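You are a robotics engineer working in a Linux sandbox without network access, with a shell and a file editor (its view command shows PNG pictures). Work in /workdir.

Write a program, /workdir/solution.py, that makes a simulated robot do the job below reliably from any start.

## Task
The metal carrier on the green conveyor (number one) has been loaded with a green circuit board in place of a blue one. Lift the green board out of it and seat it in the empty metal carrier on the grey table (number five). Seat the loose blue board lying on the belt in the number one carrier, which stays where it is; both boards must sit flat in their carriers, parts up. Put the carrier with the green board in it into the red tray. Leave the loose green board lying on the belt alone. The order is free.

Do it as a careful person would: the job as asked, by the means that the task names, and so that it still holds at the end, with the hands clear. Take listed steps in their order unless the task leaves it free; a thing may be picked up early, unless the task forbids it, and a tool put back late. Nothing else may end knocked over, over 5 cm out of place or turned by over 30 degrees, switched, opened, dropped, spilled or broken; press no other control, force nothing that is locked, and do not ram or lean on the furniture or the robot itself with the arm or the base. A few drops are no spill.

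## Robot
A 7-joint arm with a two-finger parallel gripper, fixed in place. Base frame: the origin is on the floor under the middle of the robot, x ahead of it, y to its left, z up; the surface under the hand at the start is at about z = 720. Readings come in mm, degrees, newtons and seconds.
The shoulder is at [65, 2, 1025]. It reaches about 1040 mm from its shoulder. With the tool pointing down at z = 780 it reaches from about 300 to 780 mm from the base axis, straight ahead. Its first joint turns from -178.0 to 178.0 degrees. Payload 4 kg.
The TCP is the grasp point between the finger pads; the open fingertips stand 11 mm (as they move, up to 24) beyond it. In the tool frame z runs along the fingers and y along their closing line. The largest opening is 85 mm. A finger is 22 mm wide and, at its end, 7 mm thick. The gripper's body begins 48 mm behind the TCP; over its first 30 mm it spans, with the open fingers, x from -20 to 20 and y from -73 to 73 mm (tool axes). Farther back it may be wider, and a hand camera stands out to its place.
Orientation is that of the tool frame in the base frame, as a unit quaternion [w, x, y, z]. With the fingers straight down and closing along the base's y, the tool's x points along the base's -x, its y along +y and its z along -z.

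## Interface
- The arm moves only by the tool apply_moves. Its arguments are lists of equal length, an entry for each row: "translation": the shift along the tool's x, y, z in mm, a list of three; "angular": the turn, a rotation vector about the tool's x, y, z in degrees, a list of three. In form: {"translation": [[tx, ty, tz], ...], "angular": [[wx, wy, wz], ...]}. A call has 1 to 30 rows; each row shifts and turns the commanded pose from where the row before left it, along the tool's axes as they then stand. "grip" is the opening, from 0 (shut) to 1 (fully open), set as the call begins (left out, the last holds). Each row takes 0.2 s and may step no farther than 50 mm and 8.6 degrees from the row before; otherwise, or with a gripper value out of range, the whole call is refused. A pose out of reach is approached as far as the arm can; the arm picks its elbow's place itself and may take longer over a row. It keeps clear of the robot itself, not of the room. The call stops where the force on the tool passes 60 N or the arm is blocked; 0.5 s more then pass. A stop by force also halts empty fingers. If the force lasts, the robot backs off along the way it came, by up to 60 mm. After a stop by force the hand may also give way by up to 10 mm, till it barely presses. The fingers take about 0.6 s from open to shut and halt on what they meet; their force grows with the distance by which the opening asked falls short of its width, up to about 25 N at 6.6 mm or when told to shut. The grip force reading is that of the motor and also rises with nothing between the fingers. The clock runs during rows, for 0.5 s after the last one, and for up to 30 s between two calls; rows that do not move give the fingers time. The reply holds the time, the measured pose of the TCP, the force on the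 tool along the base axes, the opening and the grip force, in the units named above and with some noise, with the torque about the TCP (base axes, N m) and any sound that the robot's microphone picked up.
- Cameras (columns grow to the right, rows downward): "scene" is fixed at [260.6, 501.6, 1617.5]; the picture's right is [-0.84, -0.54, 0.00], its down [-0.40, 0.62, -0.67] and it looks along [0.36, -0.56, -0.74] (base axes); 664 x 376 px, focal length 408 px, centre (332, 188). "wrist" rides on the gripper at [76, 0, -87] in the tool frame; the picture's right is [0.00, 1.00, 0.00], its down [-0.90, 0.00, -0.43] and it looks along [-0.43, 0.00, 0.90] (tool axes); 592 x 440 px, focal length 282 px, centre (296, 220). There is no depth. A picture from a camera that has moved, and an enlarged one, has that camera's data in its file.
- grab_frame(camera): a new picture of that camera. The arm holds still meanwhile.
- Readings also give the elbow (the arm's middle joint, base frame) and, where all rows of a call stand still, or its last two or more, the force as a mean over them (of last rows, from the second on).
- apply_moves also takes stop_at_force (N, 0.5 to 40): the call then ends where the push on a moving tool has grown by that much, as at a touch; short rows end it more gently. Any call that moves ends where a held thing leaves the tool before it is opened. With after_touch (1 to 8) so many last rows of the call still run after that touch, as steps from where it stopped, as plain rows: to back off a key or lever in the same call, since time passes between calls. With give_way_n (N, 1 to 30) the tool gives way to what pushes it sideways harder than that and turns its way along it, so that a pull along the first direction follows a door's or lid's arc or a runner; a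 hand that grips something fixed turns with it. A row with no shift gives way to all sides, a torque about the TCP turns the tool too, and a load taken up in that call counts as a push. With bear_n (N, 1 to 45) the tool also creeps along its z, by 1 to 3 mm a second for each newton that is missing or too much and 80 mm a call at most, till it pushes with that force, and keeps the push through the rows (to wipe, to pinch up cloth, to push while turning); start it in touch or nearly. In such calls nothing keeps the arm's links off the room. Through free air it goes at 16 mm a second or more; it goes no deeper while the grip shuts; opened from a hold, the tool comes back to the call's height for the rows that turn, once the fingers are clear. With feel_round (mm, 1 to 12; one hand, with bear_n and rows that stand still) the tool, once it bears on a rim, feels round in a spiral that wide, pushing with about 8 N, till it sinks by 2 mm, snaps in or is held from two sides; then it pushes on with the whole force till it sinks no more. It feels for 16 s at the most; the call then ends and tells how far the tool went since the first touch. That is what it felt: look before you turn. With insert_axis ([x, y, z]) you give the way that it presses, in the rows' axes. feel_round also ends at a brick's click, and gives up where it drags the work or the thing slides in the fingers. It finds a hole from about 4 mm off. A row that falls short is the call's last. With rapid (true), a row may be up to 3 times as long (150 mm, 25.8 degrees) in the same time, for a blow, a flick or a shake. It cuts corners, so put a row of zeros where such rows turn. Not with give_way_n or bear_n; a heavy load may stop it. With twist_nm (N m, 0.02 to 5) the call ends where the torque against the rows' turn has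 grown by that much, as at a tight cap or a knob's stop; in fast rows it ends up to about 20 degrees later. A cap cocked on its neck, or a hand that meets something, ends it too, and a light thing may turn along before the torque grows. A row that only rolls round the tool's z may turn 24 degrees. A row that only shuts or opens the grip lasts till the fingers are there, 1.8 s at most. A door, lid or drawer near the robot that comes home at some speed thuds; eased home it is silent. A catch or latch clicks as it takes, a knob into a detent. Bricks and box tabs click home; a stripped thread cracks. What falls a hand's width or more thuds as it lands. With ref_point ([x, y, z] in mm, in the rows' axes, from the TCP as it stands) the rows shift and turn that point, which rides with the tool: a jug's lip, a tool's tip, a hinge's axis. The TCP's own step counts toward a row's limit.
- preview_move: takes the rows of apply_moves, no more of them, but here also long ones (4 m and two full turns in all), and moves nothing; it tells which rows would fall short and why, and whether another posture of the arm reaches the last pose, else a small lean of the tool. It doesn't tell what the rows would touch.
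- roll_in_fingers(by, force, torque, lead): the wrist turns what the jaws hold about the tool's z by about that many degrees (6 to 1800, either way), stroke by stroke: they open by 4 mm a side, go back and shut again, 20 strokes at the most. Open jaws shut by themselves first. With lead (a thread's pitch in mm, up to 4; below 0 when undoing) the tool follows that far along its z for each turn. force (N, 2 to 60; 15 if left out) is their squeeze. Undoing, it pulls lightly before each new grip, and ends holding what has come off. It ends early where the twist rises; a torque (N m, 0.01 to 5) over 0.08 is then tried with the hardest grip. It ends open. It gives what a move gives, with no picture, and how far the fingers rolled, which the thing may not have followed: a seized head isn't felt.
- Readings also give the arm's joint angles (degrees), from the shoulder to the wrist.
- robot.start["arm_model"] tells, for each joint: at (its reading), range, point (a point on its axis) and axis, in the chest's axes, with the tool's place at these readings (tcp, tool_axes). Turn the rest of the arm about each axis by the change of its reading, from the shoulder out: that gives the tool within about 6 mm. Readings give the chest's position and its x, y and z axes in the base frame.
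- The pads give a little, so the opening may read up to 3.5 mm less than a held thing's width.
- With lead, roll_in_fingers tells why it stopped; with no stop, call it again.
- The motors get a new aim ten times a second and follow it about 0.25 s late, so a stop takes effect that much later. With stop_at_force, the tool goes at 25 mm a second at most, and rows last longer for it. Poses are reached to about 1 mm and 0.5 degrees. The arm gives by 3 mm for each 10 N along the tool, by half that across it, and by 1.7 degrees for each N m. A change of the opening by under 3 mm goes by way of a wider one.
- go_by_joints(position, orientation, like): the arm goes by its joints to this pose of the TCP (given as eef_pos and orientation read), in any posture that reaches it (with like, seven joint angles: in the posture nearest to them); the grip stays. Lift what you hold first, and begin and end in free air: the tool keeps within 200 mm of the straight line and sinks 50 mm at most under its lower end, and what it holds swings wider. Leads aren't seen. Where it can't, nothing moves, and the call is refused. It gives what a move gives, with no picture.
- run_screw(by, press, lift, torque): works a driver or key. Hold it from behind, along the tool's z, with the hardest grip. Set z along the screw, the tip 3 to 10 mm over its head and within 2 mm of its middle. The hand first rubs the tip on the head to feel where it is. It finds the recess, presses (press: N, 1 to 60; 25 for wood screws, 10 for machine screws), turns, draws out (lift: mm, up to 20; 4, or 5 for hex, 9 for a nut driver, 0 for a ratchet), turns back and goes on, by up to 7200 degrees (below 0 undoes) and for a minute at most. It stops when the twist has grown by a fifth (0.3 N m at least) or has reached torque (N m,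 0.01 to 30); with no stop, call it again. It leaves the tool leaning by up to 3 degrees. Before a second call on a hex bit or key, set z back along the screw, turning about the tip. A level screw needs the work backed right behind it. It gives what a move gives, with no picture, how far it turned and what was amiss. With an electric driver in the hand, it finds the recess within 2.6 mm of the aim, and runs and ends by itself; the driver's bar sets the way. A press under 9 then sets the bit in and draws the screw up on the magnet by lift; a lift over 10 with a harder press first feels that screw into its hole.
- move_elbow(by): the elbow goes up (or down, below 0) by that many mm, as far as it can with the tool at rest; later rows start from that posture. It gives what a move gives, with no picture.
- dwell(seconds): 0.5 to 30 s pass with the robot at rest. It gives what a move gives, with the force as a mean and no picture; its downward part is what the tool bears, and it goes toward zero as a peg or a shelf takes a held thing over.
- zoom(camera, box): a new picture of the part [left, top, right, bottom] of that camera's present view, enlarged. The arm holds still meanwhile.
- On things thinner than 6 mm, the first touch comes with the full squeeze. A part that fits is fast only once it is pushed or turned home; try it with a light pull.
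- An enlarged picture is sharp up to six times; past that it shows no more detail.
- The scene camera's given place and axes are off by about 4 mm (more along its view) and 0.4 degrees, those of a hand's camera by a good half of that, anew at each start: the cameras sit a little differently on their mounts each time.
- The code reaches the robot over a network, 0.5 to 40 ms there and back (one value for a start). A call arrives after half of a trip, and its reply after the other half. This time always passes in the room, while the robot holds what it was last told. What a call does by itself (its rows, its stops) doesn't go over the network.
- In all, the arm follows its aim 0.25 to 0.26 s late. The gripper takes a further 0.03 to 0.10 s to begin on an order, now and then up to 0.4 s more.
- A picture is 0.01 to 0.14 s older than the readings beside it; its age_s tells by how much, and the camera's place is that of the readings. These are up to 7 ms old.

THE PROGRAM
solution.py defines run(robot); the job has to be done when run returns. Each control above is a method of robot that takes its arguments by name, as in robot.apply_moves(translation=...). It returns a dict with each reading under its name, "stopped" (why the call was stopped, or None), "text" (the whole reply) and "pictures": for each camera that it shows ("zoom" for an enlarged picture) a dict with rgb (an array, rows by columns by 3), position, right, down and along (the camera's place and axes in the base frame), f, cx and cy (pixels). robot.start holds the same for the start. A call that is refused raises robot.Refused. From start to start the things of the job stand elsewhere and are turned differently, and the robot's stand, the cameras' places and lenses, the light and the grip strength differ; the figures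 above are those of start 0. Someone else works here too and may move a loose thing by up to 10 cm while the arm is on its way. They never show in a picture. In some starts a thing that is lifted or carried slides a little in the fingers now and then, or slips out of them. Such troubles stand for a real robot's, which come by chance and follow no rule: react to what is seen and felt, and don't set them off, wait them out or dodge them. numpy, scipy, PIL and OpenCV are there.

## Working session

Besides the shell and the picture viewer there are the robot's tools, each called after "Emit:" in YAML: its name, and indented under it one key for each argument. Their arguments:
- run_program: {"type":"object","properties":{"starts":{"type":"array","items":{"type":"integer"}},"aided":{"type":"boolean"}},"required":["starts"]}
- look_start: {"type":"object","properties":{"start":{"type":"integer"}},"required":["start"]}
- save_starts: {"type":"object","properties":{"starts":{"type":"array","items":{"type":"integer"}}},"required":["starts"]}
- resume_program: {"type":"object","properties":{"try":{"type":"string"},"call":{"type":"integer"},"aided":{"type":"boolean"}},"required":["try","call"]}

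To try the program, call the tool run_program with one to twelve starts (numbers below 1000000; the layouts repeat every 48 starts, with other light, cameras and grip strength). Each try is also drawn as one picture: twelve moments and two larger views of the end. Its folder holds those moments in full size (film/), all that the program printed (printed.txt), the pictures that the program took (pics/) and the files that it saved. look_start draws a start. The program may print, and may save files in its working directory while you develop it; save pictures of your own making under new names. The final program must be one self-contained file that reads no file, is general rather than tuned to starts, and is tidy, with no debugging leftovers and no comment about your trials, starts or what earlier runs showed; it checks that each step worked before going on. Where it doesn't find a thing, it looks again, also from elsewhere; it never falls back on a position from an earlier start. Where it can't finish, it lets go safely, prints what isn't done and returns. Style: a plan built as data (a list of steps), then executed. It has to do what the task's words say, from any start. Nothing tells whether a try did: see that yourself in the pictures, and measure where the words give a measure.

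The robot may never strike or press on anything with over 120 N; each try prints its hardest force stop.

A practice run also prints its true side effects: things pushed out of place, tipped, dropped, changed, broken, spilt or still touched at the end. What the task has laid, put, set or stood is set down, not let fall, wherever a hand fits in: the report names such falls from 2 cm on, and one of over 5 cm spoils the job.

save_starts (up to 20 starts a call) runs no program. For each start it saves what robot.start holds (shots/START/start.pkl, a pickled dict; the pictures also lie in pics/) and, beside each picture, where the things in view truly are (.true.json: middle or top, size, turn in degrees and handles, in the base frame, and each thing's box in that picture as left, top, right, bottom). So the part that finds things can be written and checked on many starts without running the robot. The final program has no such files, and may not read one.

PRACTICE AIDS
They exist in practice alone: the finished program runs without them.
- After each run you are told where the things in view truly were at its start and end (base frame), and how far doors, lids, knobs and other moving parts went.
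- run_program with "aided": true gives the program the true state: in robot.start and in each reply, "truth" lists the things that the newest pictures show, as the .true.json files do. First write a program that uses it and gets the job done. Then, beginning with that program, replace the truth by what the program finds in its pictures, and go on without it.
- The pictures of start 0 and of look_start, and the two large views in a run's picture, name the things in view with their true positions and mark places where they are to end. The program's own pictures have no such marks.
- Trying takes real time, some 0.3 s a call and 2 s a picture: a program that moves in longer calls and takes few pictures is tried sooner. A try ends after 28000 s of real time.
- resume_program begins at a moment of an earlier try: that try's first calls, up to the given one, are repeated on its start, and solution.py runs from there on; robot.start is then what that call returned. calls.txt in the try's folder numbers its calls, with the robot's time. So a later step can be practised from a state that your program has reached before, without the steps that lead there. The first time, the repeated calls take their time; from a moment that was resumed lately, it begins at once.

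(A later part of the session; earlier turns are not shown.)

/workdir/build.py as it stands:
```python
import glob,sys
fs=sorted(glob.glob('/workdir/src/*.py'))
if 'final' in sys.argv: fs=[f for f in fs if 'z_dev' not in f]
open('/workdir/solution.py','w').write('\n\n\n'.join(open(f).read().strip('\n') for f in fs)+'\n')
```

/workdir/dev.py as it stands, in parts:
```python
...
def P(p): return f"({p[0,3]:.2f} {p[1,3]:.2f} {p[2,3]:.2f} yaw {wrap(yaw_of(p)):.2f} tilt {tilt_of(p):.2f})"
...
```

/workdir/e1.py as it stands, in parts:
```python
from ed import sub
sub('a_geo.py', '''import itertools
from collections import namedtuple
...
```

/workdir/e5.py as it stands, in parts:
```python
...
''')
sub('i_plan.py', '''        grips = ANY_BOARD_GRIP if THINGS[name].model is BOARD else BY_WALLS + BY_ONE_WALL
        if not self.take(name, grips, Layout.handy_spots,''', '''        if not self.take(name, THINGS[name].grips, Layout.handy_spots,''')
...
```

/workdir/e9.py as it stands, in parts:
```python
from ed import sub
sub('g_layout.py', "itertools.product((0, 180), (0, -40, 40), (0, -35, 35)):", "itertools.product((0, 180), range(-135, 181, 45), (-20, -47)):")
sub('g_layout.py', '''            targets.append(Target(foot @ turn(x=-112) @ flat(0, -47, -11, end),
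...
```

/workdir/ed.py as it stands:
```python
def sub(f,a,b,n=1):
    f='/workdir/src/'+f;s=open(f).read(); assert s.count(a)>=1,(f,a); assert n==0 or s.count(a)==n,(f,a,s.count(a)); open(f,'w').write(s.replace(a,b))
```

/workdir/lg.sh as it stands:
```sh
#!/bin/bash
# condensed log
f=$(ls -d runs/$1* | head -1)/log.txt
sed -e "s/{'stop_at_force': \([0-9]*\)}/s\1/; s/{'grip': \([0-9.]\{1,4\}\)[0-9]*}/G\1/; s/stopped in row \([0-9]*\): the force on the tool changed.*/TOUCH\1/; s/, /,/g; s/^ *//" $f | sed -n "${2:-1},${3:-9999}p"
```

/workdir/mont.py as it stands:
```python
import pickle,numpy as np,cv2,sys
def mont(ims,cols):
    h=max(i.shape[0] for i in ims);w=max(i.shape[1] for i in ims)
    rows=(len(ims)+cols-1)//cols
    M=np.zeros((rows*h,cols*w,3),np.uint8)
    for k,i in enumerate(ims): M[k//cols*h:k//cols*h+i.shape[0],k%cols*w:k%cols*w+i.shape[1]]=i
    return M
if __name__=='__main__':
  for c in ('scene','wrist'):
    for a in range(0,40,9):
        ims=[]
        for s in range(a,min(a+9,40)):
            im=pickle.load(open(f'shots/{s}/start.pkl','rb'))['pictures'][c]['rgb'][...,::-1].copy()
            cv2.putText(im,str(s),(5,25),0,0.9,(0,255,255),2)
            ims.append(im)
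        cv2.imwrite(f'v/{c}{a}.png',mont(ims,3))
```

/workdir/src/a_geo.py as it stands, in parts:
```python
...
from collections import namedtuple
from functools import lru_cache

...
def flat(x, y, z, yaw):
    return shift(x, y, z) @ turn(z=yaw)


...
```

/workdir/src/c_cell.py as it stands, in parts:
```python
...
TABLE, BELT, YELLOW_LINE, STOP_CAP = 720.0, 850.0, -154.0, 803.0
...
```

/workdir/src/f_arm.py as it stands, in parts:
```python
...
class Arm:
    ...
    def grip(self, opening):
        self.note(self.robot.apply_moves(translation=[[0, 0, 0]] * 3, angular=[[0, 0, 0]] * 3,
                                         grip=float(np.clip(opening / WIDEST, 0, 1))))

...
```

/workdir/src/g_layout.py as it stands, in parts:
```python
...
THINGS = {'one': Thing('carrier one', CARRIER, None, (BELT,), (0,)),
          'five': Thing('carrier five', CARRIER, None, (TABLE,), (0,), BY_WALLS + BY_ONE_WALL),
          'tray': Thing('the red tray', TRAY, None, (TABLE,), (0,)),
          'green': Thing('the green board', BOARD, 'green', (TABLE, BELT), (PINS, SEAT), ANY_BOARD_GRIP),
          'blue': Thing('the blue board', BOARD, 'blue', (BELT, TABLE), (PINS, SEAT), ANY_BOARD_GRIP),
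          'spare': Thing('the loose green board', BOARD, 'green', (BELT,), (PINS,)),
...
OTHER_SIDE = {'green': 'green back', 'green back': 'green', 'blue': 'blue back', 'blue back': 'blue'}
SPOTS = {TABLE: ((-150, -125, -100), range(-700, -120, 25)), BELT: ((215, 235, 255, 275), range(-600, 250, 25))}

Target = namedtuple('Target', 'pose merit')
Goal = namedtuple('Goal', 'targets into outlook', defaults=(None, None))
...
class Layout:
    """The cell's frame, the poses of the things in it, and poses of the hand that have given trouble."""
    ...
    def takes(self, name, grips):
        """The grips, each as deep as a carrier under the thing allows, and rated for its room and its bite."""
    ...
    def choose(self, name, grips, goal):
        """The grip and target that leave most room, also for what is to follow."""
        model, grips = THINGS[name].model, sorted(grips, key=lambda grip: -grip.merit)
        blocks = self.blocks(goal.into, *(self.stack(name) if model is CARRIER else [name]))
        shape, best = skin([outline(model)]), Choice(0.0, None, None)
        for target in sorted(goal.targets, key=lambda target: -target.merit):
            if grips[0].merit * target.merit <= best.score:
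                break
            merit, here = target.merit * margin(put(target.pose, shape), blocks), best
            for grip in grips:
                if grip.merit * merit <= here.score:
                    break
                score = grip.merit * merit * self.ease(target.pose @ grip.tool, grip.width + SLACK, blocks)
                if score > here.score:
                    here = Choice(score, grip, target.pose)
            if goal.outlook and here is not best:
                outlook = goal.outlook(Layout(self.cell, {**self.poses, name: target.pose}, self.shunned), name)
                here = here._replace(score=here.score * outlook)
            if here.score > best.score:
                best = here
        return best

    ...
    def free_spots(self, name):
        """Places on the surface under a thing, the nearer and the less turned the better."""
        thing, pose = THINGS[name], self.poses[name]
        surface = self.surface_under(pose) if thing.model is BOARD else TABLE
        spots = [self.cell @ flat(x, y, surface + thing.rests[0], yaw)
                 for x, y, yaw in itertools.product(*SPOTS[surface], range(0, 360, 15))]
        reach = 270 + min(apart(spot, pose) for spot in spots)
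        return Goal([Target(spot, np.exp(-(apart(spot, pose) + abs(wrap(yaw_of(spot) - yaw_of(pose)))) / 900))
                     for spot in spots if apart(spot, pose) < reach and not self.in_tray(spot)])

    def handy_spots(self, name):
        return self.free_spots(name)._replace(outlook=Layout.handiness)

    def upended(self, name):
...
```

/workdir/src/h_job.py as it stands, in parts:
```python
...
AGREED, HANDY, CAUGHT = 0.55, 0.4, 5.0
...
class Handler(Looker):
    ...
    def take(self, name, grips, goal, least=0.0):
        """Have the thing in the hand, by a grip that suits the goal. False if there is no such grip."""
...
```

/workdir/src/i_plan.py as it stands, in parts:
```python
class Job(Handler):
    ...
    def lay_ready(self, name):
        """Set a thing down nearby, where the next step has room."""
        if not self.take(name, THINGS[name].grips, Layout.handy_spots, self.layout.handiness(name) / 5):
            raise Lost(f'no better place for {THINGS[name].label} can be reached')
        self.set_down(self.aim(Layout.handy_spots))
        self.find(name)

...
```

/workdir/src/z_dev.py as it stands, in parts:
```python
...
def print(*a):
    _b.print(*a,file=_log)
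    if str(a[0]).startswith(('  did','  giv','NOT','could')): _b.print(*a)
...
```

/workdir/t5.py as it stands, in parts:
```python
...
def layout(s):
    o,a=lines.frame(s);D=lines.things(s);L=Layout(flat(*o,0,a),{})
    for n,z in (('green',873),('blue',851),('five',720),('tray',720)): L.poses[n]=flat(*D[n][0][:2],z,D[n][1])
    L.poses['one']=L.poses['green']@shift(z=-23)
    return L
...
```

```bash
cd /workdir; ./lg.sh 024_start86 | grep -v '^#' | grep -v '^L[0-9]' | grep -v '^sweep' | cut -c1-190 | head -90
```

```text
find what has slipped
did not work: the green board has turned over
find what has slipped
have the green board parts up
PICK green back w62 m0.87 at (477.9 -50.8 748.7 y8.3 t19.3) tips 2.0 tool (477.1 -40.3 768.7 y97.7 t29.3)
INHAND True [ 0.41 -0.28 -3.32] [-2.56 -0.73 -0.23]
have the green board parts up
PICK green back w62 m1.00 at (470.1 -316.3 720.0 y89.9 t0.0) tips 2.0 tool (428.1 -316.2 741.8 y179.9 t55.0)
INHAND False [0. 0. 0.] [ 0. -0. -0.]
seat the green board in carrier five
PICK green w54 m1.00 at (469.8 -319.3 721.0 y0.1 t0.0) tips 1.5 tool (470.3 -317.6 745.8 y90.1 t25.0)
did not work: the green board slipped out of the fingers
find what has slipped
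PRINT q0.81 (389.0 120.1 733.8 y22.4 t16.7)
seat the green board in carrier five
PICK green w54 m1.00 at (389.0 120.1 733.8 y22.4 t16.7) tips 1.5 tool (387.3 125.3 758.1 y-67.6 t8.3)
did not work: the green board slipped out of the fingers
find what has slipped
make room round carrier five
PICK five w68 m1.00 at (445.5 39.6 720.0 y29.9 t0.0) tips 6.0 tool (445.5 39.6 743.1 y119.9 t0.0)
INHAND True [ 0.59 -0.05  0.48] [0.14 0.06 0.07]
make room round carrier five
PICK five w68 m1.00 at (444.4 35.1 720.0 y30.0 t0.0) tips 6.0 tool (444.4 35.1 743.1 y120.0 t0.0)
INHAND True [ 0.31 -0.18 -0.17] [0.05 0.07 0.08]
make room round carrier five
PICK five w68 m1.00 at (445.7 35.5 720.0 y30.1 t0.0) tips 6.0 tool (445.7 35.5 743.1 y120.1 t0.0)
INHAND False [-0.  0.  0.] [ 0. -0. -0.]
make room round carrier five
PICK five w68 m1.00 at (445.4 36.1 720.0 y30.3 t0.0) tips 6.0 tool (445.4 36.1 743.1 y120.3 t0.0)
INHAND True [ 0.17 -0.51  0.17] [ 0.07 -0.02  0.01]
make room round carrier five
PICK five w68 m1.00 at (445.0 35.2 720.0 y29.8 t0.0) tips 6.0 tool (445.0 35.2 743.1 y119.8 t0.0)
INHAND True [-0.39 -0.32  0.03] [ 0.05  0.02 -0.04]
make room round carrier five
PICK five w68 m1.00 at (444.4 34.8 720.0 y30.1 t0.0) tips 6.0 tool (444.4 34.8 743.1 y120.1 t0.0)
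INHAND True [ 0.02 -0.03  0.25] [0.11 0.12 0.04]
lay the green board ready
PICK green w6 m0.47 at (386.6 139.3 721.0 y-123.8 t0.0) tips 3.4 tool (419.8 116.9 750.9 y-123.8 t10.0)
INHAND True [-0.95 -0.54 -2.09] [1.22 3.24 0.14]
lay the green board ready
PICK green w6 m0.80 at (495.4 109.5 721.0 y-135.3 t0.0) tips 3.4 tool (524.1 81.4 751.7 y-135.3 t25.0)
INHAND True [0.31 0.24 0.87] [-0.07 -0.08  0.53]
lay the green board ready
PICK green w6 m0.80 at (492.9 111.9 721.0 y-135.1 t0.0) tips 3.4 tool (521.6 84.0 751.7 y-135.1 t25.0)
INHAND True [-0.79  0.46  0.86] [-0.14  0.57  0.2 ]
lay the green board ready
PICK green w6 m0.80 at (493.2 110.8 721.0 y-135.0 t0.0) tips 3.4 tool (522.0 82.9 751.7 y-135.0 t25.0)
INHAND True [-1.31 -0.2  -2.35] [ 0.97  3.94 -0.5 ]
lay the green board ready
PICK green w6 m0.80 at (495.2 110.0 721.0 y-135.0 t0.0) tips 3.4 tool (524.0 82.0 751.7 y-135.0 t25.0)
INHAND True [-0.34 -0.68  0.78] [-0.09  0.03  0.28]
lay the green board ready
PICK green w6 m0.80 at (494.6 109.7 721.0 y-134.9 t0.0) tips 3.4 tool (523.5 81.8 751.7 y-134.9 t25.0)
INHAND True [0.23 0.38 1.18] [-0.15 -0.1   0.18]
seat the green board in carrier five
PICK green w54 m0.20 at (495.0 110.4 721.0 y-135.2 t0.0) tips 1.5 tool (509.7 95.0 745.6 y134.8 t20.0)
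INHAND True [ 0.2  -0.2   0.71] [-0.53  0.08 -0.28]
INHAND True [0.04 0.34 0.04] [0.09 0.06 0.03]
put carrier five into the red tray
PICK five w68 m1.00 at (445.6 35.7 720.0 y-149.8 t0.0) tips 6.0 tool (445.6 35.7 743.1 y120.2 t0.0)
PRINT q0.69 (444.1 -151.1 786.2 y172.2 t0.0)
INHAND True [ 0.22 -0.27 -5.35] [-0.14 -0.04 -0.1 ]
lay the blue board ready
PICK blue w70 m0.40 at (860.0 109.0 851.0 y-143.3 t0.0) tips 2.0 tool (836.2 88.8 872.7 y-143.3 t40.0)
INHAND True [-0.54 -0.03  0.44] [ 0.13  0.07 -0.84]
seat the blue board in carrier one
PICK blue w54 m0.95 at (849.3 110.4 851.0 y-120.0 t0.0) tips 1.5 tool (845.8 111.8 875.8 y150.0 t30.0)
INHAND True [-0.17 -0.05  0.29] [ 0.01 -0.21 -0.05]
INHAND True [-0.1   0.48 -0.03] [0.02 0.01 0.12]
inspect the work
cpu 351
```

```bash
cd /workdir; cp -r src src_bak_024; python3 - <<'E'
from ed import sub
sub('g_layout.py','''    def handy_spots(self, name):
        return self.free_spots(name)._replace(outlook=Layout.handiness)
''','''    def handy_spots(self, name, least=0.0):
        """Free spots, rated by how handy the thing would lie there; those not over a least value do not count."""
        def outlook(layout):
            handiness = layout.handiness(name)
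            return handiness if handiness > least else 0.0

        return self.free_spots(name)._replace(outlook=outlook)
''')
sub('g_layout.py','''self.shunned), name)
''','''self.shunned))
''')
sub('g_layout.py','''range(-600, 250, 25))}
''','''range(-600, 250, 25))}
FARTHEST_SPOT = {TABLE: 500, BELT: 270}
''')
sub('g_layout.py','reach = 270 + min(','reach = FARTHEST_SPOT[surface] + min(')
sub('i_plan.py','''        if not self.take(name, THINGS[name].grips, Layout.handy_spots, self.layout.handiness(name) / 5):
''','''        handiness = self.layout.handiness(name)
        if not self.take(name, THINGS[name].grips, partial(Layout.handy_spots, least=1.5 * handiness), handiness / 5):
''')
sub('a_geo.py','from functools import lru_cache','from functools import lru_cache, partial')
E
python3 build.py; cat dev.py | head -30; ls /tmp/after.txt; nproc
for k in 0 1 2 3; do (python3 t3.py $(seq $((k*10)) $((k*10+9))) > /tmp/n$k.txt 2>&1 &) ; done; sleep 100; cat /tmp/n[0-3].txt > /tmp/new.txt; wc -l /tmp/new.txt /tmp/after.txt
```

```text
import glob,pickle,time,json,os
def build(skip=()):
    return ''.join(open(f).read() for f in sorted(glob.glob('/workdir/src/[a-y]_*.py')) if os.path.basename(f)[0] not in skip)
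exec(build())
from mont import mont
def load(f): return pickle.load(open(f,'rb'))
def overlay(view,model,pose,k=2,col=(255,0,255),im=None,crop=False):
    if im is None:
        im=cv2.resize(view.rgb,None,fx=k,fy=k,interpolation=cv2.INTER_CUBIC)
        m=cv2.resize(view.free,None,fx=k,fy=k)<.5; im[m]=im[m]//2+np.uint8([0,0,60])
    uv=(view.project(put(pose,view.facing(model,pose)[:,:3]))+.5)*k-.5
    for u in uv: cv2.circle(im,(int(u[0]*16),int(u[1]*16)),10,col,-1,cv2.LINE_AA,4)
    if crop:
        a=np.maximum(uv.min(0)-30,0).astype(int);b=(uv.max(0)+30).astype(int); im=im[a[1]:b[1],a[0]:b[0]]
    return im
def save(f,im): cv2.imwrite(f,im[...,::-1])
def P(p): return f"({p[0,3]:.2f} {p[1,3]:.2f} {p[2,3]:.2f} yaw {wrap(yaw_of(p)):.2f} tilt {tilt_of(p):.2f})"
MOD={'back':BACK,'board':BOARD,'carrier':CARRIER,'rim':RIM,'tray':TRAY}
def rv(f):
    d=load(f);v=View.__new__(View);v.rgb=d['rgb'];v.given=d['given'];v.pose=d['pose'];v.f=d['f'];v.centre=d['centre'];v.free=np.float32(d['free']);return v,d
/tmp/after.txt
2
  39 /tmp/new.txt
  40 /tmp/after.txt
  79 total
```

```bash
cd /workdir; sleep 15; cat /tmp/n[0-3].txt > /tmp/new.txt; diff <(sed 's/ [0-9.]*s$//' /tmp/after.txt) <(sed 's/ [0-9.]*s$//' /tmp/new.txt); awk '{print $NF}' /tmp/new.txt | tr '\n' ' '
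cat > t11.py <<'E'
from dev import *
L=Layout(flat(595,235,0,0),{})
L.poses.update(green=flat(386.6,139.3,721,-123.8),one=flat(853,-84,850,-90),five=flat(445.5,39.6,720,29.9),tray=flat(445,-150,720,-87.8),blue=flat(860,109,851,-143.3),spare=flat(832,-411,851,-82))
for n in ('five','green','five','green'):
    t=time.time();h=L.handiness(n)
    if h>HANDY: print(n,'ok',h);continue
    c=L.choose(n,L.takes(n,THINGS[n].grips),L.handy_spots(n,1.5*h))
    print(n,h,c.score,c.grip and (c.grip.width,P(c.target)),time.time()-t)
    if c.score>h/5: L.poses[n]=c.target
E
python3 t11.py
```

```text
3.1s 10.7s 14.4s 9.0s 1.0s 5.7s 9.7s 6.3s 16.2s 3.1s 6.2s 2.6s 3.9s 10.7s 2.6s 6.2s 2.5s 24.6s 2.7s 6.7s 28.3s 8.3s 1.6s 3.4s 29.2s 4.8s 5.1s 15.7s 1.5s 2.4s 2.2s 1.7s 1.9s 32.2s 16.8s 5.8s 8.4s 1.1s 9.1s 1.1s five 0.061745312681463785 0.0 None 88.4780490398407
green 0.061745312681463785 0.27435593933678676 (6, '(445.00 -315.00 721.00 yaw -120.00 tilt 0.00)') 2.095813751220703
five ok 1.0
green ok 1.0
```

```bash
cd /workdir; python3 build.py; grep -c '_i2' solution.py
```

```text
0
```

Emit:
run_program:
  starts: [51,52,53,54,55,57,58,59]

```text
start 51: the program ran to its end; ended at 429 s after 244 calls; force stops 0; side effects: none; picture: runs/025_start51/film.png
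truly, at the start (base frame, mm): circuit board middle [853.0, -158.0, 878.0], turned -90.0 degrees; seat of the number five carrier top [474.0, -57.0, 743.0], turned 62.0 degrees; circuit board middle [879.0, 111.0, 857.0], turned -126.0 degrees; seat of the number one carrier top [853.0, -158.0, 873.0], turned -90.0 degrees; number five board carrier middle [474.0, -57.0, 733.0], turned 62.0 degrees; reject tray top [501.0, -303.0, 723.0], turned 73.0 degrees; station selector middle [500.0, 255.0, 784.0], turned to 60.0 degrees (shut 0.0, open 120.0); speed dial middle [500.0, 325.0, 784.0], turned to 60.0 degrees (shut 0.0, open 120.0); green start button middle [500.0, 190.0, 779.0], slid to -0.0 (shut 0.0, open 5.0); direction switch middle [500.0, 395.0, 784.0], turned to 90.0 degrees (shut 0.0, open 90.0); black stop button middle [500.0, 130.0, 779.0], slid to -0.0 (shut 0.0, open 5.0); red emergency stop middle [595.0, 135.0, 799.0], slid to 0.0 (shut 0.0, open 8.0); left amplifier lead middle [686.0, 243.0, 814.0]; left cylinder cable middle [682.0, 109.0, 851.0]; left switch lead middle [674.0, 67.0, 853.0]; main switch middle [500.0, 465.0, 784.0], turned to 90.0 degrees (shut 0.0, open 90.0)
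truly, at the end (base frame, mm): circuit board middle [501.0, -303.0, 752.0], turned 153.0 degrees; seat of the number five carrier top [501.0, -303.0, 747.0], turned -27.0 degrees; circuit board middle [853.0, -157.0, 878.0], turned -90.0 degrees; seat of the number one carrier top [852.0, -156.0, 873.0], turned -90.0 degrees; number five board carrier middle [501.0, -303.0, 737.0], turned -27.0 degrees; reject tray top [501.0, -303.0, 723.0], turned 73.0 degrees; number one board carrier middle [852.0, -156.0, 863.0], turned -90.0 degrees; left far clamp jaw middle [938.0, -72.0, 870.0], slid to 0.0 (shut 0.0, open 55.0); left second amplifier lead middle [691.0, -67.0, 846.0]; right amplifier lead middle [686.0, -257.0, 814.0]; left near clamp jaw middle [739.0, 85.0, 870.0], slid to 0.3 (shut 0.0, open 60.0); left switch lead middle [674.0, 67.0, 853.0]; right near clamp jaw middle [739.0, -415.0, 870.0], slid to 0.3 (shut 0.0, open 60.0); right cylinder cable middle [682.0, -391.0, 851.0]; left cylinder cable middle [682.0, 109.0, 851.0]; circuit board middle [832.0, -485.0, 857.0], turned -82.0 degrees
truly, parts that move: station selector turns from 0 (shut) to 120 (open) degrees: 60 at the start, 60 to 60 on the way, 60 at the end; speed dial turns from 0 (shut) to 120 (open) degrees: 60 at the start, 60 to 60 on the way, 60 at the end; green start button slides from 0 (shut) to 5 (open) mm: -0 at the start, -0 to -0 on the way, -0 at the end; direction switch turns from 0 (shut) to 90 (open) degrees: 90 at the start, 90 to 90 on the way, 90 at the end; black stop button slides from 0 (shut) to 5 (open) mm: -0 at the start, -0 to -0 on the way, -0 at the end; red emergency stop slides from 0 (shut) to 8 (open) mm: 0 at the start, 0 to 0 on the way, 0 at the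 end; main switch turns from 0 (shut) to 90 (open) degrees: 90 at the start, 90 to 90 on the way, 90 at the end; left near clamp jaw slides from 0 (shut) to 60 (open) mm: 0.3 at the start, 0.3 to 0.3 on the way, 0.3 at the end
  given up for now: no better place for the blue board can be reached
  did not work: the blue board cannot be made out
  did not work: the blue board cannot be made out
  did not work: the blue board cannot be made out
  did not work: the blue board cannot be made out
  did not work: the blue board cannot be made out
  did not work: no way to take the blue board

start 52: the program ran to its end; ended at 212 s after 111 calls; force stops 0; side effects: none; picture: runs/025_start52/film.png
truly, at the start (base frame, mm): circuit board middle [853.0, 70.0, 878.0], turned -90.0 degrees; seat of the number five carrier top [519.0, 169.0, 743.0], turned -32.0 degrees; circuit board middle [837.0, 334.0, 857.0], turned 151.0 degrees; seat of the number one carrier top [853.0, 70.0, 873.0], turned -90.0 degrees; number five board carrier middle [519.0, 169.0, 733.0], turned -32.0 degrees; reject tray top [452.0, -203.0, 723.0], turned -34.0 degrees
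truly, at the end (base frame, mm): circuit board middle [452.0, -203.0, 752.0], turned -134.0 degrees; seat of the number five carrier top [451.0, -202.0, 747.0], turned -134.0 degrees; circuit board middle [852.0, 70.0, 878.0], turned 90.0 degrees; seat of the number one carrier top [851.0, 70.0, 873.0], turned -90.0 degrees; number five board carrier middle [451.0, -202.0, 737.0], turned -134.0 degrees; reject tray top [452.0, -203.0, 723.0], turned -34.0 degrees; number one board carrier middle [851.0, 70.0, 863.0], turned -90.0 degrees; right amplifier lead middle [686.0, 43.0, 814.0]; right near clamp jaw middle [739.0, -115.0, 870.0], slid to 0.3 (shut 0.0, open 60.0); left far clamp jaw middle [938.0, 228.0, 870.0], slid to 0.0 (shut 0.0, open 55.0); right cylinder cable middle [682.0, -91.0, 851.0]; right switch lead middle [674.0, -133.0, 853.0]; left near clamp jaw middle [739.0, 385.0, 870.0], slid to 0.3 (shut 0.0, open 60.0); circuit board middle [832.0, -257.0, 857.0], turned -82.0 degrees; left switch lead middle [674.0, 367.0, 853.0]; right far clamp jaw middle [938.0, -272.0, 870.0], slid to 0.0 (shut 0.0, open 55.0)
truly, parts that move: right near clamp jaw slides from 0 (shut) to 60 (open) mm: 0.3 at the start, 0.3 to 0.3 on the way, 0.3 at the end; left far clamp jaw slides from 0 (shut) to 55 (open) mm: 0 at the start, 0 to 0 on the way, 0 at the end; right far clamp jaw slides from 0 (shut) to 55 (open) mm: 0 at the start, 0 to 0 on the way, 0 at the end; left near clamp jaw slides from 0 (shut) to 60 (open) mm: 0.3 at the start, 0.3 to 0.3 on the way, 0.3 at the end; red emergency stop slides from 0 (shut) to 8 (open) mm: 0 at the start, 0 to 0 on the way, 0 at the end; green start button slides from 0 (shut) to 5 (open) mm: -0 at the start, -0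 to -0 on the way, -0 at the end

start 53: the program ran to its end; ended at 226 s after 114 calls; force stops 0; side effects: none; picture: runs/025_start53/film.png
truly, at the start (base frame, mm): circuit board middle [853.0, -79.0, 878.0], turned -90.0 degrees; seat of the number five carrier top [461.0, -28.0, 743.0], turned 154.0 degrees; circuit board middle [845.0, 191.0, 857.0], turned -144.0 degrees; seat of the number one carrier top [853.0, -79.0, 873.0], turned -90.0 degrees; number five board carrier middle [461.0, -28.0, 733.0], turned 154.0 degrees; reject tray top [466.0, -312.0, 723.0], turned 1.0 degrees; right amplifier lead middle [686.0, -157.0, 814.0]; left second amplifier lead middle [691.0, 33.0, 846.0]; right cylinder cable middle [682.0, -291.0, 851.0]; right switch lead middle [674.0, -333.0, 853.0]; right near clamp jaw middle [739.0, -315.0, 870.0], slid to 0.3 (shut 0.0, open 60.0); reject tray middle [466.0, -312.0, 737.0], turned 1.0 degrees
truly, at the end (base frame, mm): circuit board middle [467.0, -312.0, 752.0], turned -99.0 degrees; seat of the number five carrier top [466.0, -312.0, 747.0], turned 81.0 degrees; circuit board middle [852.0, -80.0, 878.0], turned -90.0 degrees; seat of the number one carrier top [852.0, -79.0, 873.0], turned -90.0 degrees; number five board carrier middle [466.0, -312.0, 737.0], turned 81.0 degrees; reject tray top [466.0, -312.0, 723.0], turned 1.0 degrees; number one board carrier middle [852.0, -79.0, 863.0], turned -90.0 degrees; left far clamp jaw middle [938.0, 28.0, 870.0], slid to 0.0 (shut 0.0, open 55.0); left second amplifier lead middle [691.0, 33.0, 846.0]; right amplifier lead middle [686.0, -157.0, 814.0]; right near clamp jaw middle [739.0, -315.0, 870.0], slid to 0.3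 (shut 0.0, open 60.0); right cylinder cable middle [682.0, -291.0, 851.0]; left near clamp jaw middle [739.0, 185.0, 870.0], slid to 0.3 (shut 0.0, open 60.0); left switch lead middle [674.0, 167.0, 853.0]; right switch lead middle [674.0, -333.0, 853.0]; left cylinder cable middle [682.0, 209.0, 851.0]
truly, parts that move: right near clamp jaw slides from 0 (shut) to 60 (open) mm: 0.3 at the start, 0.3 to 0.3 on the way, 0.3 at the end; black stop button slides from 0 (shut) to 5 (open) mm: -0 at the start, -0 to -0 on the way, -0 at the end; red emergency stop slides from 0 (shut) to 8 (open) mm: 0 at the start, 0 to 0 on the way, 0 at the end; left near clamp jaw slides from 0 (shut) to 60 (open) mm: 0.3 at the start, 0.3 to 0.3 on the way, 0.3 at the end; green start button slides from 0 (shut) to 5 (open) mm: -0 at the start, -0 to -0 on the way, -0 at the end; left far clamp jaw slides from 0 (shut) to 55 (open) mm: 0 at the start, 0 to 0 on the way, 0 at the end; right far clamp jaw slides from 0 (shut) to 55 (open) mm: 0 at the start, 0 to 0 on the way, 0 at the end

start 54: the program ran to its end; ended at 370 s after 195 calls; force stops 0; side effects: none; picture: runs/025_start54/film.png
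truly, at the start (base frame, mm): circuit board middle [853.0, -154.0, 878.0], turned -90.0 degrees; seat of the number five carrier top [446.0, -5.0, 743.0], turned -66.0 degrees; circuit board middle [847.0, 253.0, 857.0], turned 149.0 degrees; seat of the number one carrier top [853.0, -154.0, 873.0], turned -90.0 degrees; number five board carrier middle [446.0, -5.0, 733.0], turned -66.0 degrees; reject tray top [476.0, -308.0, 723.0], turned 147.0 degrees
truly, at the end (base frame, mm): circuit board middle [477.0, -309.0, 752.0], turned -133.0 degrees; seat of the number five carrier top [477.0, -309.0, 747.0], turned -134.0 degrees; circuit board middle [853.0, -154.0, 878.0], turned 90.0 degrees; seat of the number one carrier top [852.0, -154.0, 873.0], turned -90.0 degrees; number five board carrier middle [477.0, -309.0, 737.0], turned -134.0 degrees; reject tray top [476.0, -308.0, 723.0], turned 147.0 degrees; number one board carrier middle [852.0, -154.0, 863.0], turned -90.0 degrees; left far clamp jaw middle [938.0, -72.0, 870.0], slid to 0.0 (shut 0.0, open 55.0); left second amplifier lead middle [691.0, -67.0, 846.0]; right amplifier lead middle [686.0, -257.0, 814.0]; left near clamp jaw middle [739.0, 85.0, 870.0], slid to 0.3 (shut 0.0, open 60.0); left switch lead middle [674.0, 67.0, 853.0]; right near clamp jaw middle [739.0, -415.0, 870.0], slid to 0.3 (shut 0.0, open 60.0); right cylinder cable middle [682.0, -391.0, 851.0]; left cylinder cable middle [682.0, 109.0, 851.0]; right switch lead middle [674.0, -433.0, 853.0]
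truly, parts that move: black stop button slides from 0 (shut) to 5 (open) mm: -0 at the start, -0 to -0 on the way, -0 at the end; red emergency stop slides from 0 (shut) to 8 (open) mm: 0 at the start, 0 to 0 on the way, 0 at the end; left near clamp jaw slides from 0 (shut) to 60 (open) mm: 0.3 at the start, 0.3 to 0.3 on the way, 0.3 at the end; green start button slides from 0 (shut) to 5 (open) mm: -0 at the start, -0 to -0 on the way, -0 at the end; station selector turns from 0 (shut) to 120 (open) degrees: 60 at the start, 60 to 60 on the way, 60 at the end; right near clamp jaw slides from 0 (shut) to 60 (open) mm: 0.3 at the start, 0.3 to 0.3 on the way, 0.3 at the end; left far clamp jaw slides from 0 (shut) to 55 (open) mm: 0 at the start, 0 to 0 on the way, 0 at the end; right far clamp jaw slides from 0 (shut) to 55 (open) mm: 0 at the start, 0 to 0 on the way, 0 at the end
  did not work: carrier five slipped out of the fingers
  did not work: carrier five slipped out of the fingers
  did not work: carrier five slipped out of the fingers
  did not work: the blue board slipped out of the fingers

start 55: the program ran to its end; ended at 306 s after 183 calls; force stops 0; side effects: none; picture: runs/025_start55/film.png
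truly, at the start (base frame, mm): circuit board middle [830.0, -135.0, 878.0], turned -90.0 degrees; seat of the number five carrier top [476.0, -37.0, 743.0], turned -42.0 degrees; circuit board middle [825.0, 272.0, 857.0], turned -176.0 degrees; seat of the number one carrier top [830.0, -135.0, 873.0], turned -90.0 degrees; number five board carrier middle [476.0, -37.0, 733.0], turned -42.0 degrees; reject tray top [501.0, -192.0, 723.0], turned -7.0 degrees; right switch lead middle [674.0, -233.0, 853.0]; right cylinder cable middle [682.0, -191.0, 851.0]; reject tray middle [501.0, -192.0, 737.0], turned -7.0 degrees; right fibre loop middle [690.0, -290.0, 829.0]; right near clamp jaw middle [739.0, -215.0, 870.0], slid to 0.3 (shut 0.0, open 60.0)
truly, at the end (base frame, mm): circuit board middle [501.0, -192.0, 752.0], turned -107.0 degrees; seat of the number five carrier top [501.0, -192.0, 747.0], turned -107.0 degrees; circuit board middle [827.0, -132.0, 878.0], turned 89.0 degrees; seat of the number one carrier top [828.0, -131.0, 873.0], turned -91.0 degrees; number five board carrier middle [501.0, -192.0, 737.0], turned -107.0 degrees; reject tray top [501.0, -192.0, 723.0], turned -7.0 degrees; number one board carrier middle [828.0, -131.0, 863.0], turned -91.0 degrees; right near clamp jaw middle [739.0, -215.0, 870.0], slid to 0.3 (shut 0.0, open 60.0); right cylinder cable middle [682.0, -191.0, 851.0]; right amplifier lead middle [686.0, -57.0, 814.0]; right far clamp jaw middle [938.0, -372.0, 870.0], slid to 0.0 (shut 0.0, open 55.0); left far clamp jaw middle [939.0, 128.0, 870.0], slid to 0.0 (shut 0.0, open 55.0); circuit board middle [809.0, -462.0, 857.0], turned -82.0 degrees; reject tray middle [501.0, -192.0, 737.0], turned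 -7.0 degrees; left near clamp jaw middle [739.0, 285.0, 870.0], slid to 0.3 (shut 0.0, open 60.0)
truly, parts that move: right near clamp jaw slides from 0 (shut) to 60 (open) mm: 0.3 at the start, 0.3 to 0.3 on the way, 0.3 at the end; black stop button slides from 0 (shut) to 5 (open) mm: -0 at the start, -0 to -0 on the way, -0 at the end; left near clamp jaw slides from 0 (shut) to 60 (open) mm: 0.3 at the start, 0.3 to 0.3 on the way, 0.3 at the end; left far clamp jaw slides from 0 (shut) to 55 (open) mm: 0 at the start, 0 to 0 on the way, 0 at the end; right far clamp jaw slides from 0 (shut) to 55 (open) mm: 0 at the start, 0 to 0 on the way, 0 at the end; red emergency stop slides from 0 (shut) to 8 (open) mm: 0 at the start, 0 to 0 on the way, 0 at the end; green start button slides from 0 (shut) to 5 (open) mm: -0 at the start, -0 to -0 on the way, -0 at the end; station selector turns from 0 (shut) to 120 (open) degrees: 60 at the start, 60 to 60 on the way, 60 at the end
  did not work: the blue board does not lie flat in carrier one

start 57: the program ran to its end; ended at 224 s after 133 calls; force stops 0; side effects: none; picture: runs/025_start57/film.png
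truly, at the start (base frame, mm): circuit board middle [853.0, -31.0, 878.0], turned -90.0 degrees; seat of the number five carrier top [501.0, 199.0, 743.0], turned -85.0 degrees; circuit board middle [848.0, 223.0, 857.0], turned 32.0 degrees; seat of the number one carrier top [853.0, -31.0, 873.0], turned -90.0 degrees; number five board carrier middle [501.0, 199.0, 733.0], turned -85.0 degrees; reject tray top [487.0, -127.0, 723.0], turned -135.0 degrees
truly, at the end (base frame, mm): circuit board middle [488.0, -127.0, 752.0], turned -35.0 degrees; seat of the number five carrier top [489.0, -127.0, 747.0], turned -35.0 degrees; circuit board middle [851.0, -21.0, 878.0], turned 90.0 degrees; seat of the number one carrier top [852.0, -20.0, 873.0], turned -90.0 degrees; number five board carrier middle [489.0, -127.0, 737.0], turned -35.0 degrees; reject tray top [487.0, -127.0, 723.0], turned -135.0 degrees; number one board carrier middle [852.0, -20.0, 863.0], turned -90.0 degrees; right near clamp jaw middle [739.0, -65.0, 870.0], slid to 0.3 (shut 0.0, open 60.0); right cylinder cable middle [682.0, -41.0, 851.0]; right switch lead middle [674.0, -83.0, 853.0]; right amplifier lead middle [686.0, 93.0, 814.0]; right far clamp jaw middle [938.0, -222.0, 870.0], slid to 0.0 (shut 0.0, open 55.0); left far clamp jaw middle [939.0, 278.0, 870.0], slid to 0.0 (shut 0.0, open 55.0)
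truly, parts that move: black stop button slides from 0 (shut) to 5 (open) mm: -0 at the start, -0 to -0 on the way, -0 at the end; right near clamp jaw slides from 0 (shut) to 60 (open) mm: 0.3 at the start, 0.3 to 0.3 on the way, 0.3 at the end; left far clamp jaw slides from 0 (shut) to 55 (open) mm: 0 at the start, 0 to 0 on the way, 0 at the end; right far clamp jaw slides from 0 (shut) to 55 (open) mm: 0 at the start, 0 to 0 on the way, 0 at the end

start 58: the program ran to its end; ended at 235 s after 118 calls; force stops 0; side effects: none; picture: runs/025_start58/film.png
truly, at the start (base frame, mm): circuit board middle [853.0, -105.0, 878.0], turned -90.0 degrees; seat of the number five carrier top [552.0, -164.0, 743.0], turned -179.0 degrees; circuit board middle [853.0, 103.0, 857.0], turned -82.0 degrees; seat of the number one carrier top [853.0, -105.0, 873.0], turned -90.0 degrees; number five board carrier middle [552.0, -164.0, 733.0], turned -179.0 degrees; reject tray top [522.0, -358.0, 723.0], turned 80.0 degrees; left switch lead middle [674.0, 167.0, 853.0]; left second amplifier lead middle [691.0, 33.0, 846.0]; black stop button middle [500.0, 230.0, 779.0], slid to -0.0 (shut 0.0, open 5.0); left fibre loop middle [689.0, 111.0, 830.0]; left cylinder cable middle [682.0, 209.0, 851.0]; red emergency stop middle [595.0, 235.0, 799.0], slid to 0.0 (shut 0.0, open 8.0); green start button middle [500.0, 290.0, 779.0], slid to -0.0 (shut 0.0, open 5.0); left near clamp jaw middle [739.0, 185.0, 870.0], slid to 0.3 (shut 0.0, open 60.0); station selector middle [500.0, 355.0, 784.0], turned to 60.0 degrees (shut 0.0, open 120.0); right amplifier lead middle [686.0, -157.0, 814.0]
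truly, at the end (base frame, mm): circuit board middle [523.0, -360.0, 752.0], turned -100.0 degrees; seat of the number five carrier top [523.0, -361.0, 747.0], turned -100.0 degrees; circuit board middle [853.0, -106.0, 878.0], turned -90.0 degrees; seat of the number one carrier top [853.0, -107.0, 873.0], turned -90.0 degrees; number five board carrier middle [523.0, -361.0, 737.0], turned -100.0 degrees; reject tray top [522.0, -358.0, 723.0], turned 80.0 degrees; number one board carrier middle [853.0, -107.0, 863.0], turned -90.0 degrees; left far clamp jaw middle [938.0, 28.0, 870.0], slid to 0.0 (shut 0.0, open 55.0); right amplifier lead middle [686.0, -157.0, 814.0]; left second amplifier lead middle [691.0, 33.0, 846.0]; right near clamp jaw middle [739.0, -315.0, 870.0], slid to 0.3 (shut 0.0, open 60.0); right cylinder cable middle [682.0, -291.0, 851.0]; right switch lead middle [674.0, -333.0, 853.0]; left near clamp jaw middle [739.0, 185.0, 870.0], slid to 0.3 (shut 0.0, open 60.0); left switch lead middle [674.0, 167.0, 853.0]; circuit board middle [832.0, -432.0, 857.0], turned -82.0 degrees
truly, parts that move: black stop button slides from 0 (shut) to 5 (open) mm: -0 at the start, -0 to -0 on the way, -0 at the end; red emergency stop slides from 0 (shut) to 8 (open) mm: 0 at the start, 0 to 0 on the way, 0 at the end; green start button slides from 0 (shut) to 5 (open) mm: -0 at the start, -0 to -0 on the way, -0 at the end; left near clamp jaw slides from 0 (shut) to 60 (open) mm: 0.3 at the start, 0.3 to 0.3 on the way, 0.3 at the end; station selector turns from 0 (shut) to 120 (open) degrees: 60 at the start, 60 to 60 on the way, 60 at the end; right near clamp jaw slides from 0 (shut) to 60 (open) mm: 0.3 at the start, 0.3 to 0.3 on the way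, 0.3 at the end; left far clamp jaw slides from 0 (shut) to 55 (open) mm: 0 at the start, 0 to 0 on the way, 0 at the end; right far clamp jaw slides from 0 (shut) to 55 (open) mm: 0 at the start, 0 to 0 on the way, 0 at the end

start 59: the program ran to its end; ended at 213 s after 112 calls; force stops 0; side effects: none; picture: runs/025_start59/film.png
truly, at the start (base frame, mm): circuit board middle [612.0, -665.0, 878.0], turned -135.0 degrees; seat of the number five carrier top [537.0, -185.0, 743.0], turned 149.0 degrees; circuit board middle [735.0, -460.0, 857.0], turned 40.0 degrees; seat of the number one carrier top [612.0, -665.0, 873.0], turned -135.0 degrees; number five board carrier middle [537.0, -185.0, 733.0], turned 149.0 degrees; reject tray top [392.0, -383.0, 723.0], turned 60.0 degrees
truly, at the end (base frame, mm): circuit board middle [392.0, -383.0, 752.0], turned 140.0 degrees; seat of the number five carrier top [393.0, -383.0, 747.0], turned 140.0 degrees; circuit board middle [612.0, -664.0, 878.0], turned 46.0 degrees; seat of the number one carrier top [611.0, -664.0, 873.0], turned -134.0 degrees; number five board carrier middle [393.0, -383.0, 737.0], turned 140.0 degrees; reject tray top [393.0, -383.0, 723.0], turned 60.0 degrees; number one board carrier middle [611.0, -664.0, 863.0], turned -134.0 degrees; right near clamp jaw middle [442.0, -674.0, 870.0], slid to 0.3 (shut 0.0, open 60.0); right cylinder cable middle [418.0, -617.0, 851.0]; right amplifier lead middle [515.0, -525.0, 814.0]; left far clamp jaw middle [825.0, -573.0, 870.0], slid to 0.0 (shut 0.0, open 55.0); right far clamp jaw middle [471.0, -927.0, 870.0], slid to 0.0 (shut 0.0, open 55.0); circuit board middle [366.0, -881.0, 857.0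], turned -127.0 degrees; left near clamp jaw middle [795.0, -321.0, 870.0], slid to 0.3 (shut 0.0, open 60.0); left switch lead middle [736.0, -288.0, 853.0]; reject tray middle [393.0, -383.0, 737.0], turned 60.0 degrees
truly, parts that move: right near clamp jaw slides from 0 (shut) to 60 (open) mm: 0.3 at the start, 0.3 to 0.3 on the way, 0.3 at the end; black stop button slides from 0 (shut) to 5 (open) mm: -0 at the start, -0 to -0 on the way, -0 at the end; left near clamp jaw slides from 0 (shut) to 60 (open) mm: 0.3 at the start, 0.3 to 0.3 on the way, 0.3 at the end; left far clamp jaw slides from 0 (shut) to 55 (open) mm: 0 at the start, 0 to 0 on the way, 0 at the end; right far clamp jaw slides from 0 (shut) to 55 (open) mm: 0 at the start, 0 to 0 on the way, 0 at the end; red emergency stop slides from 0 (shut) to 8 (open) mm: 0 at the start, 0 to 0 on the way, 0 at the end
  did not work: the green board slipped out of the fingers
```

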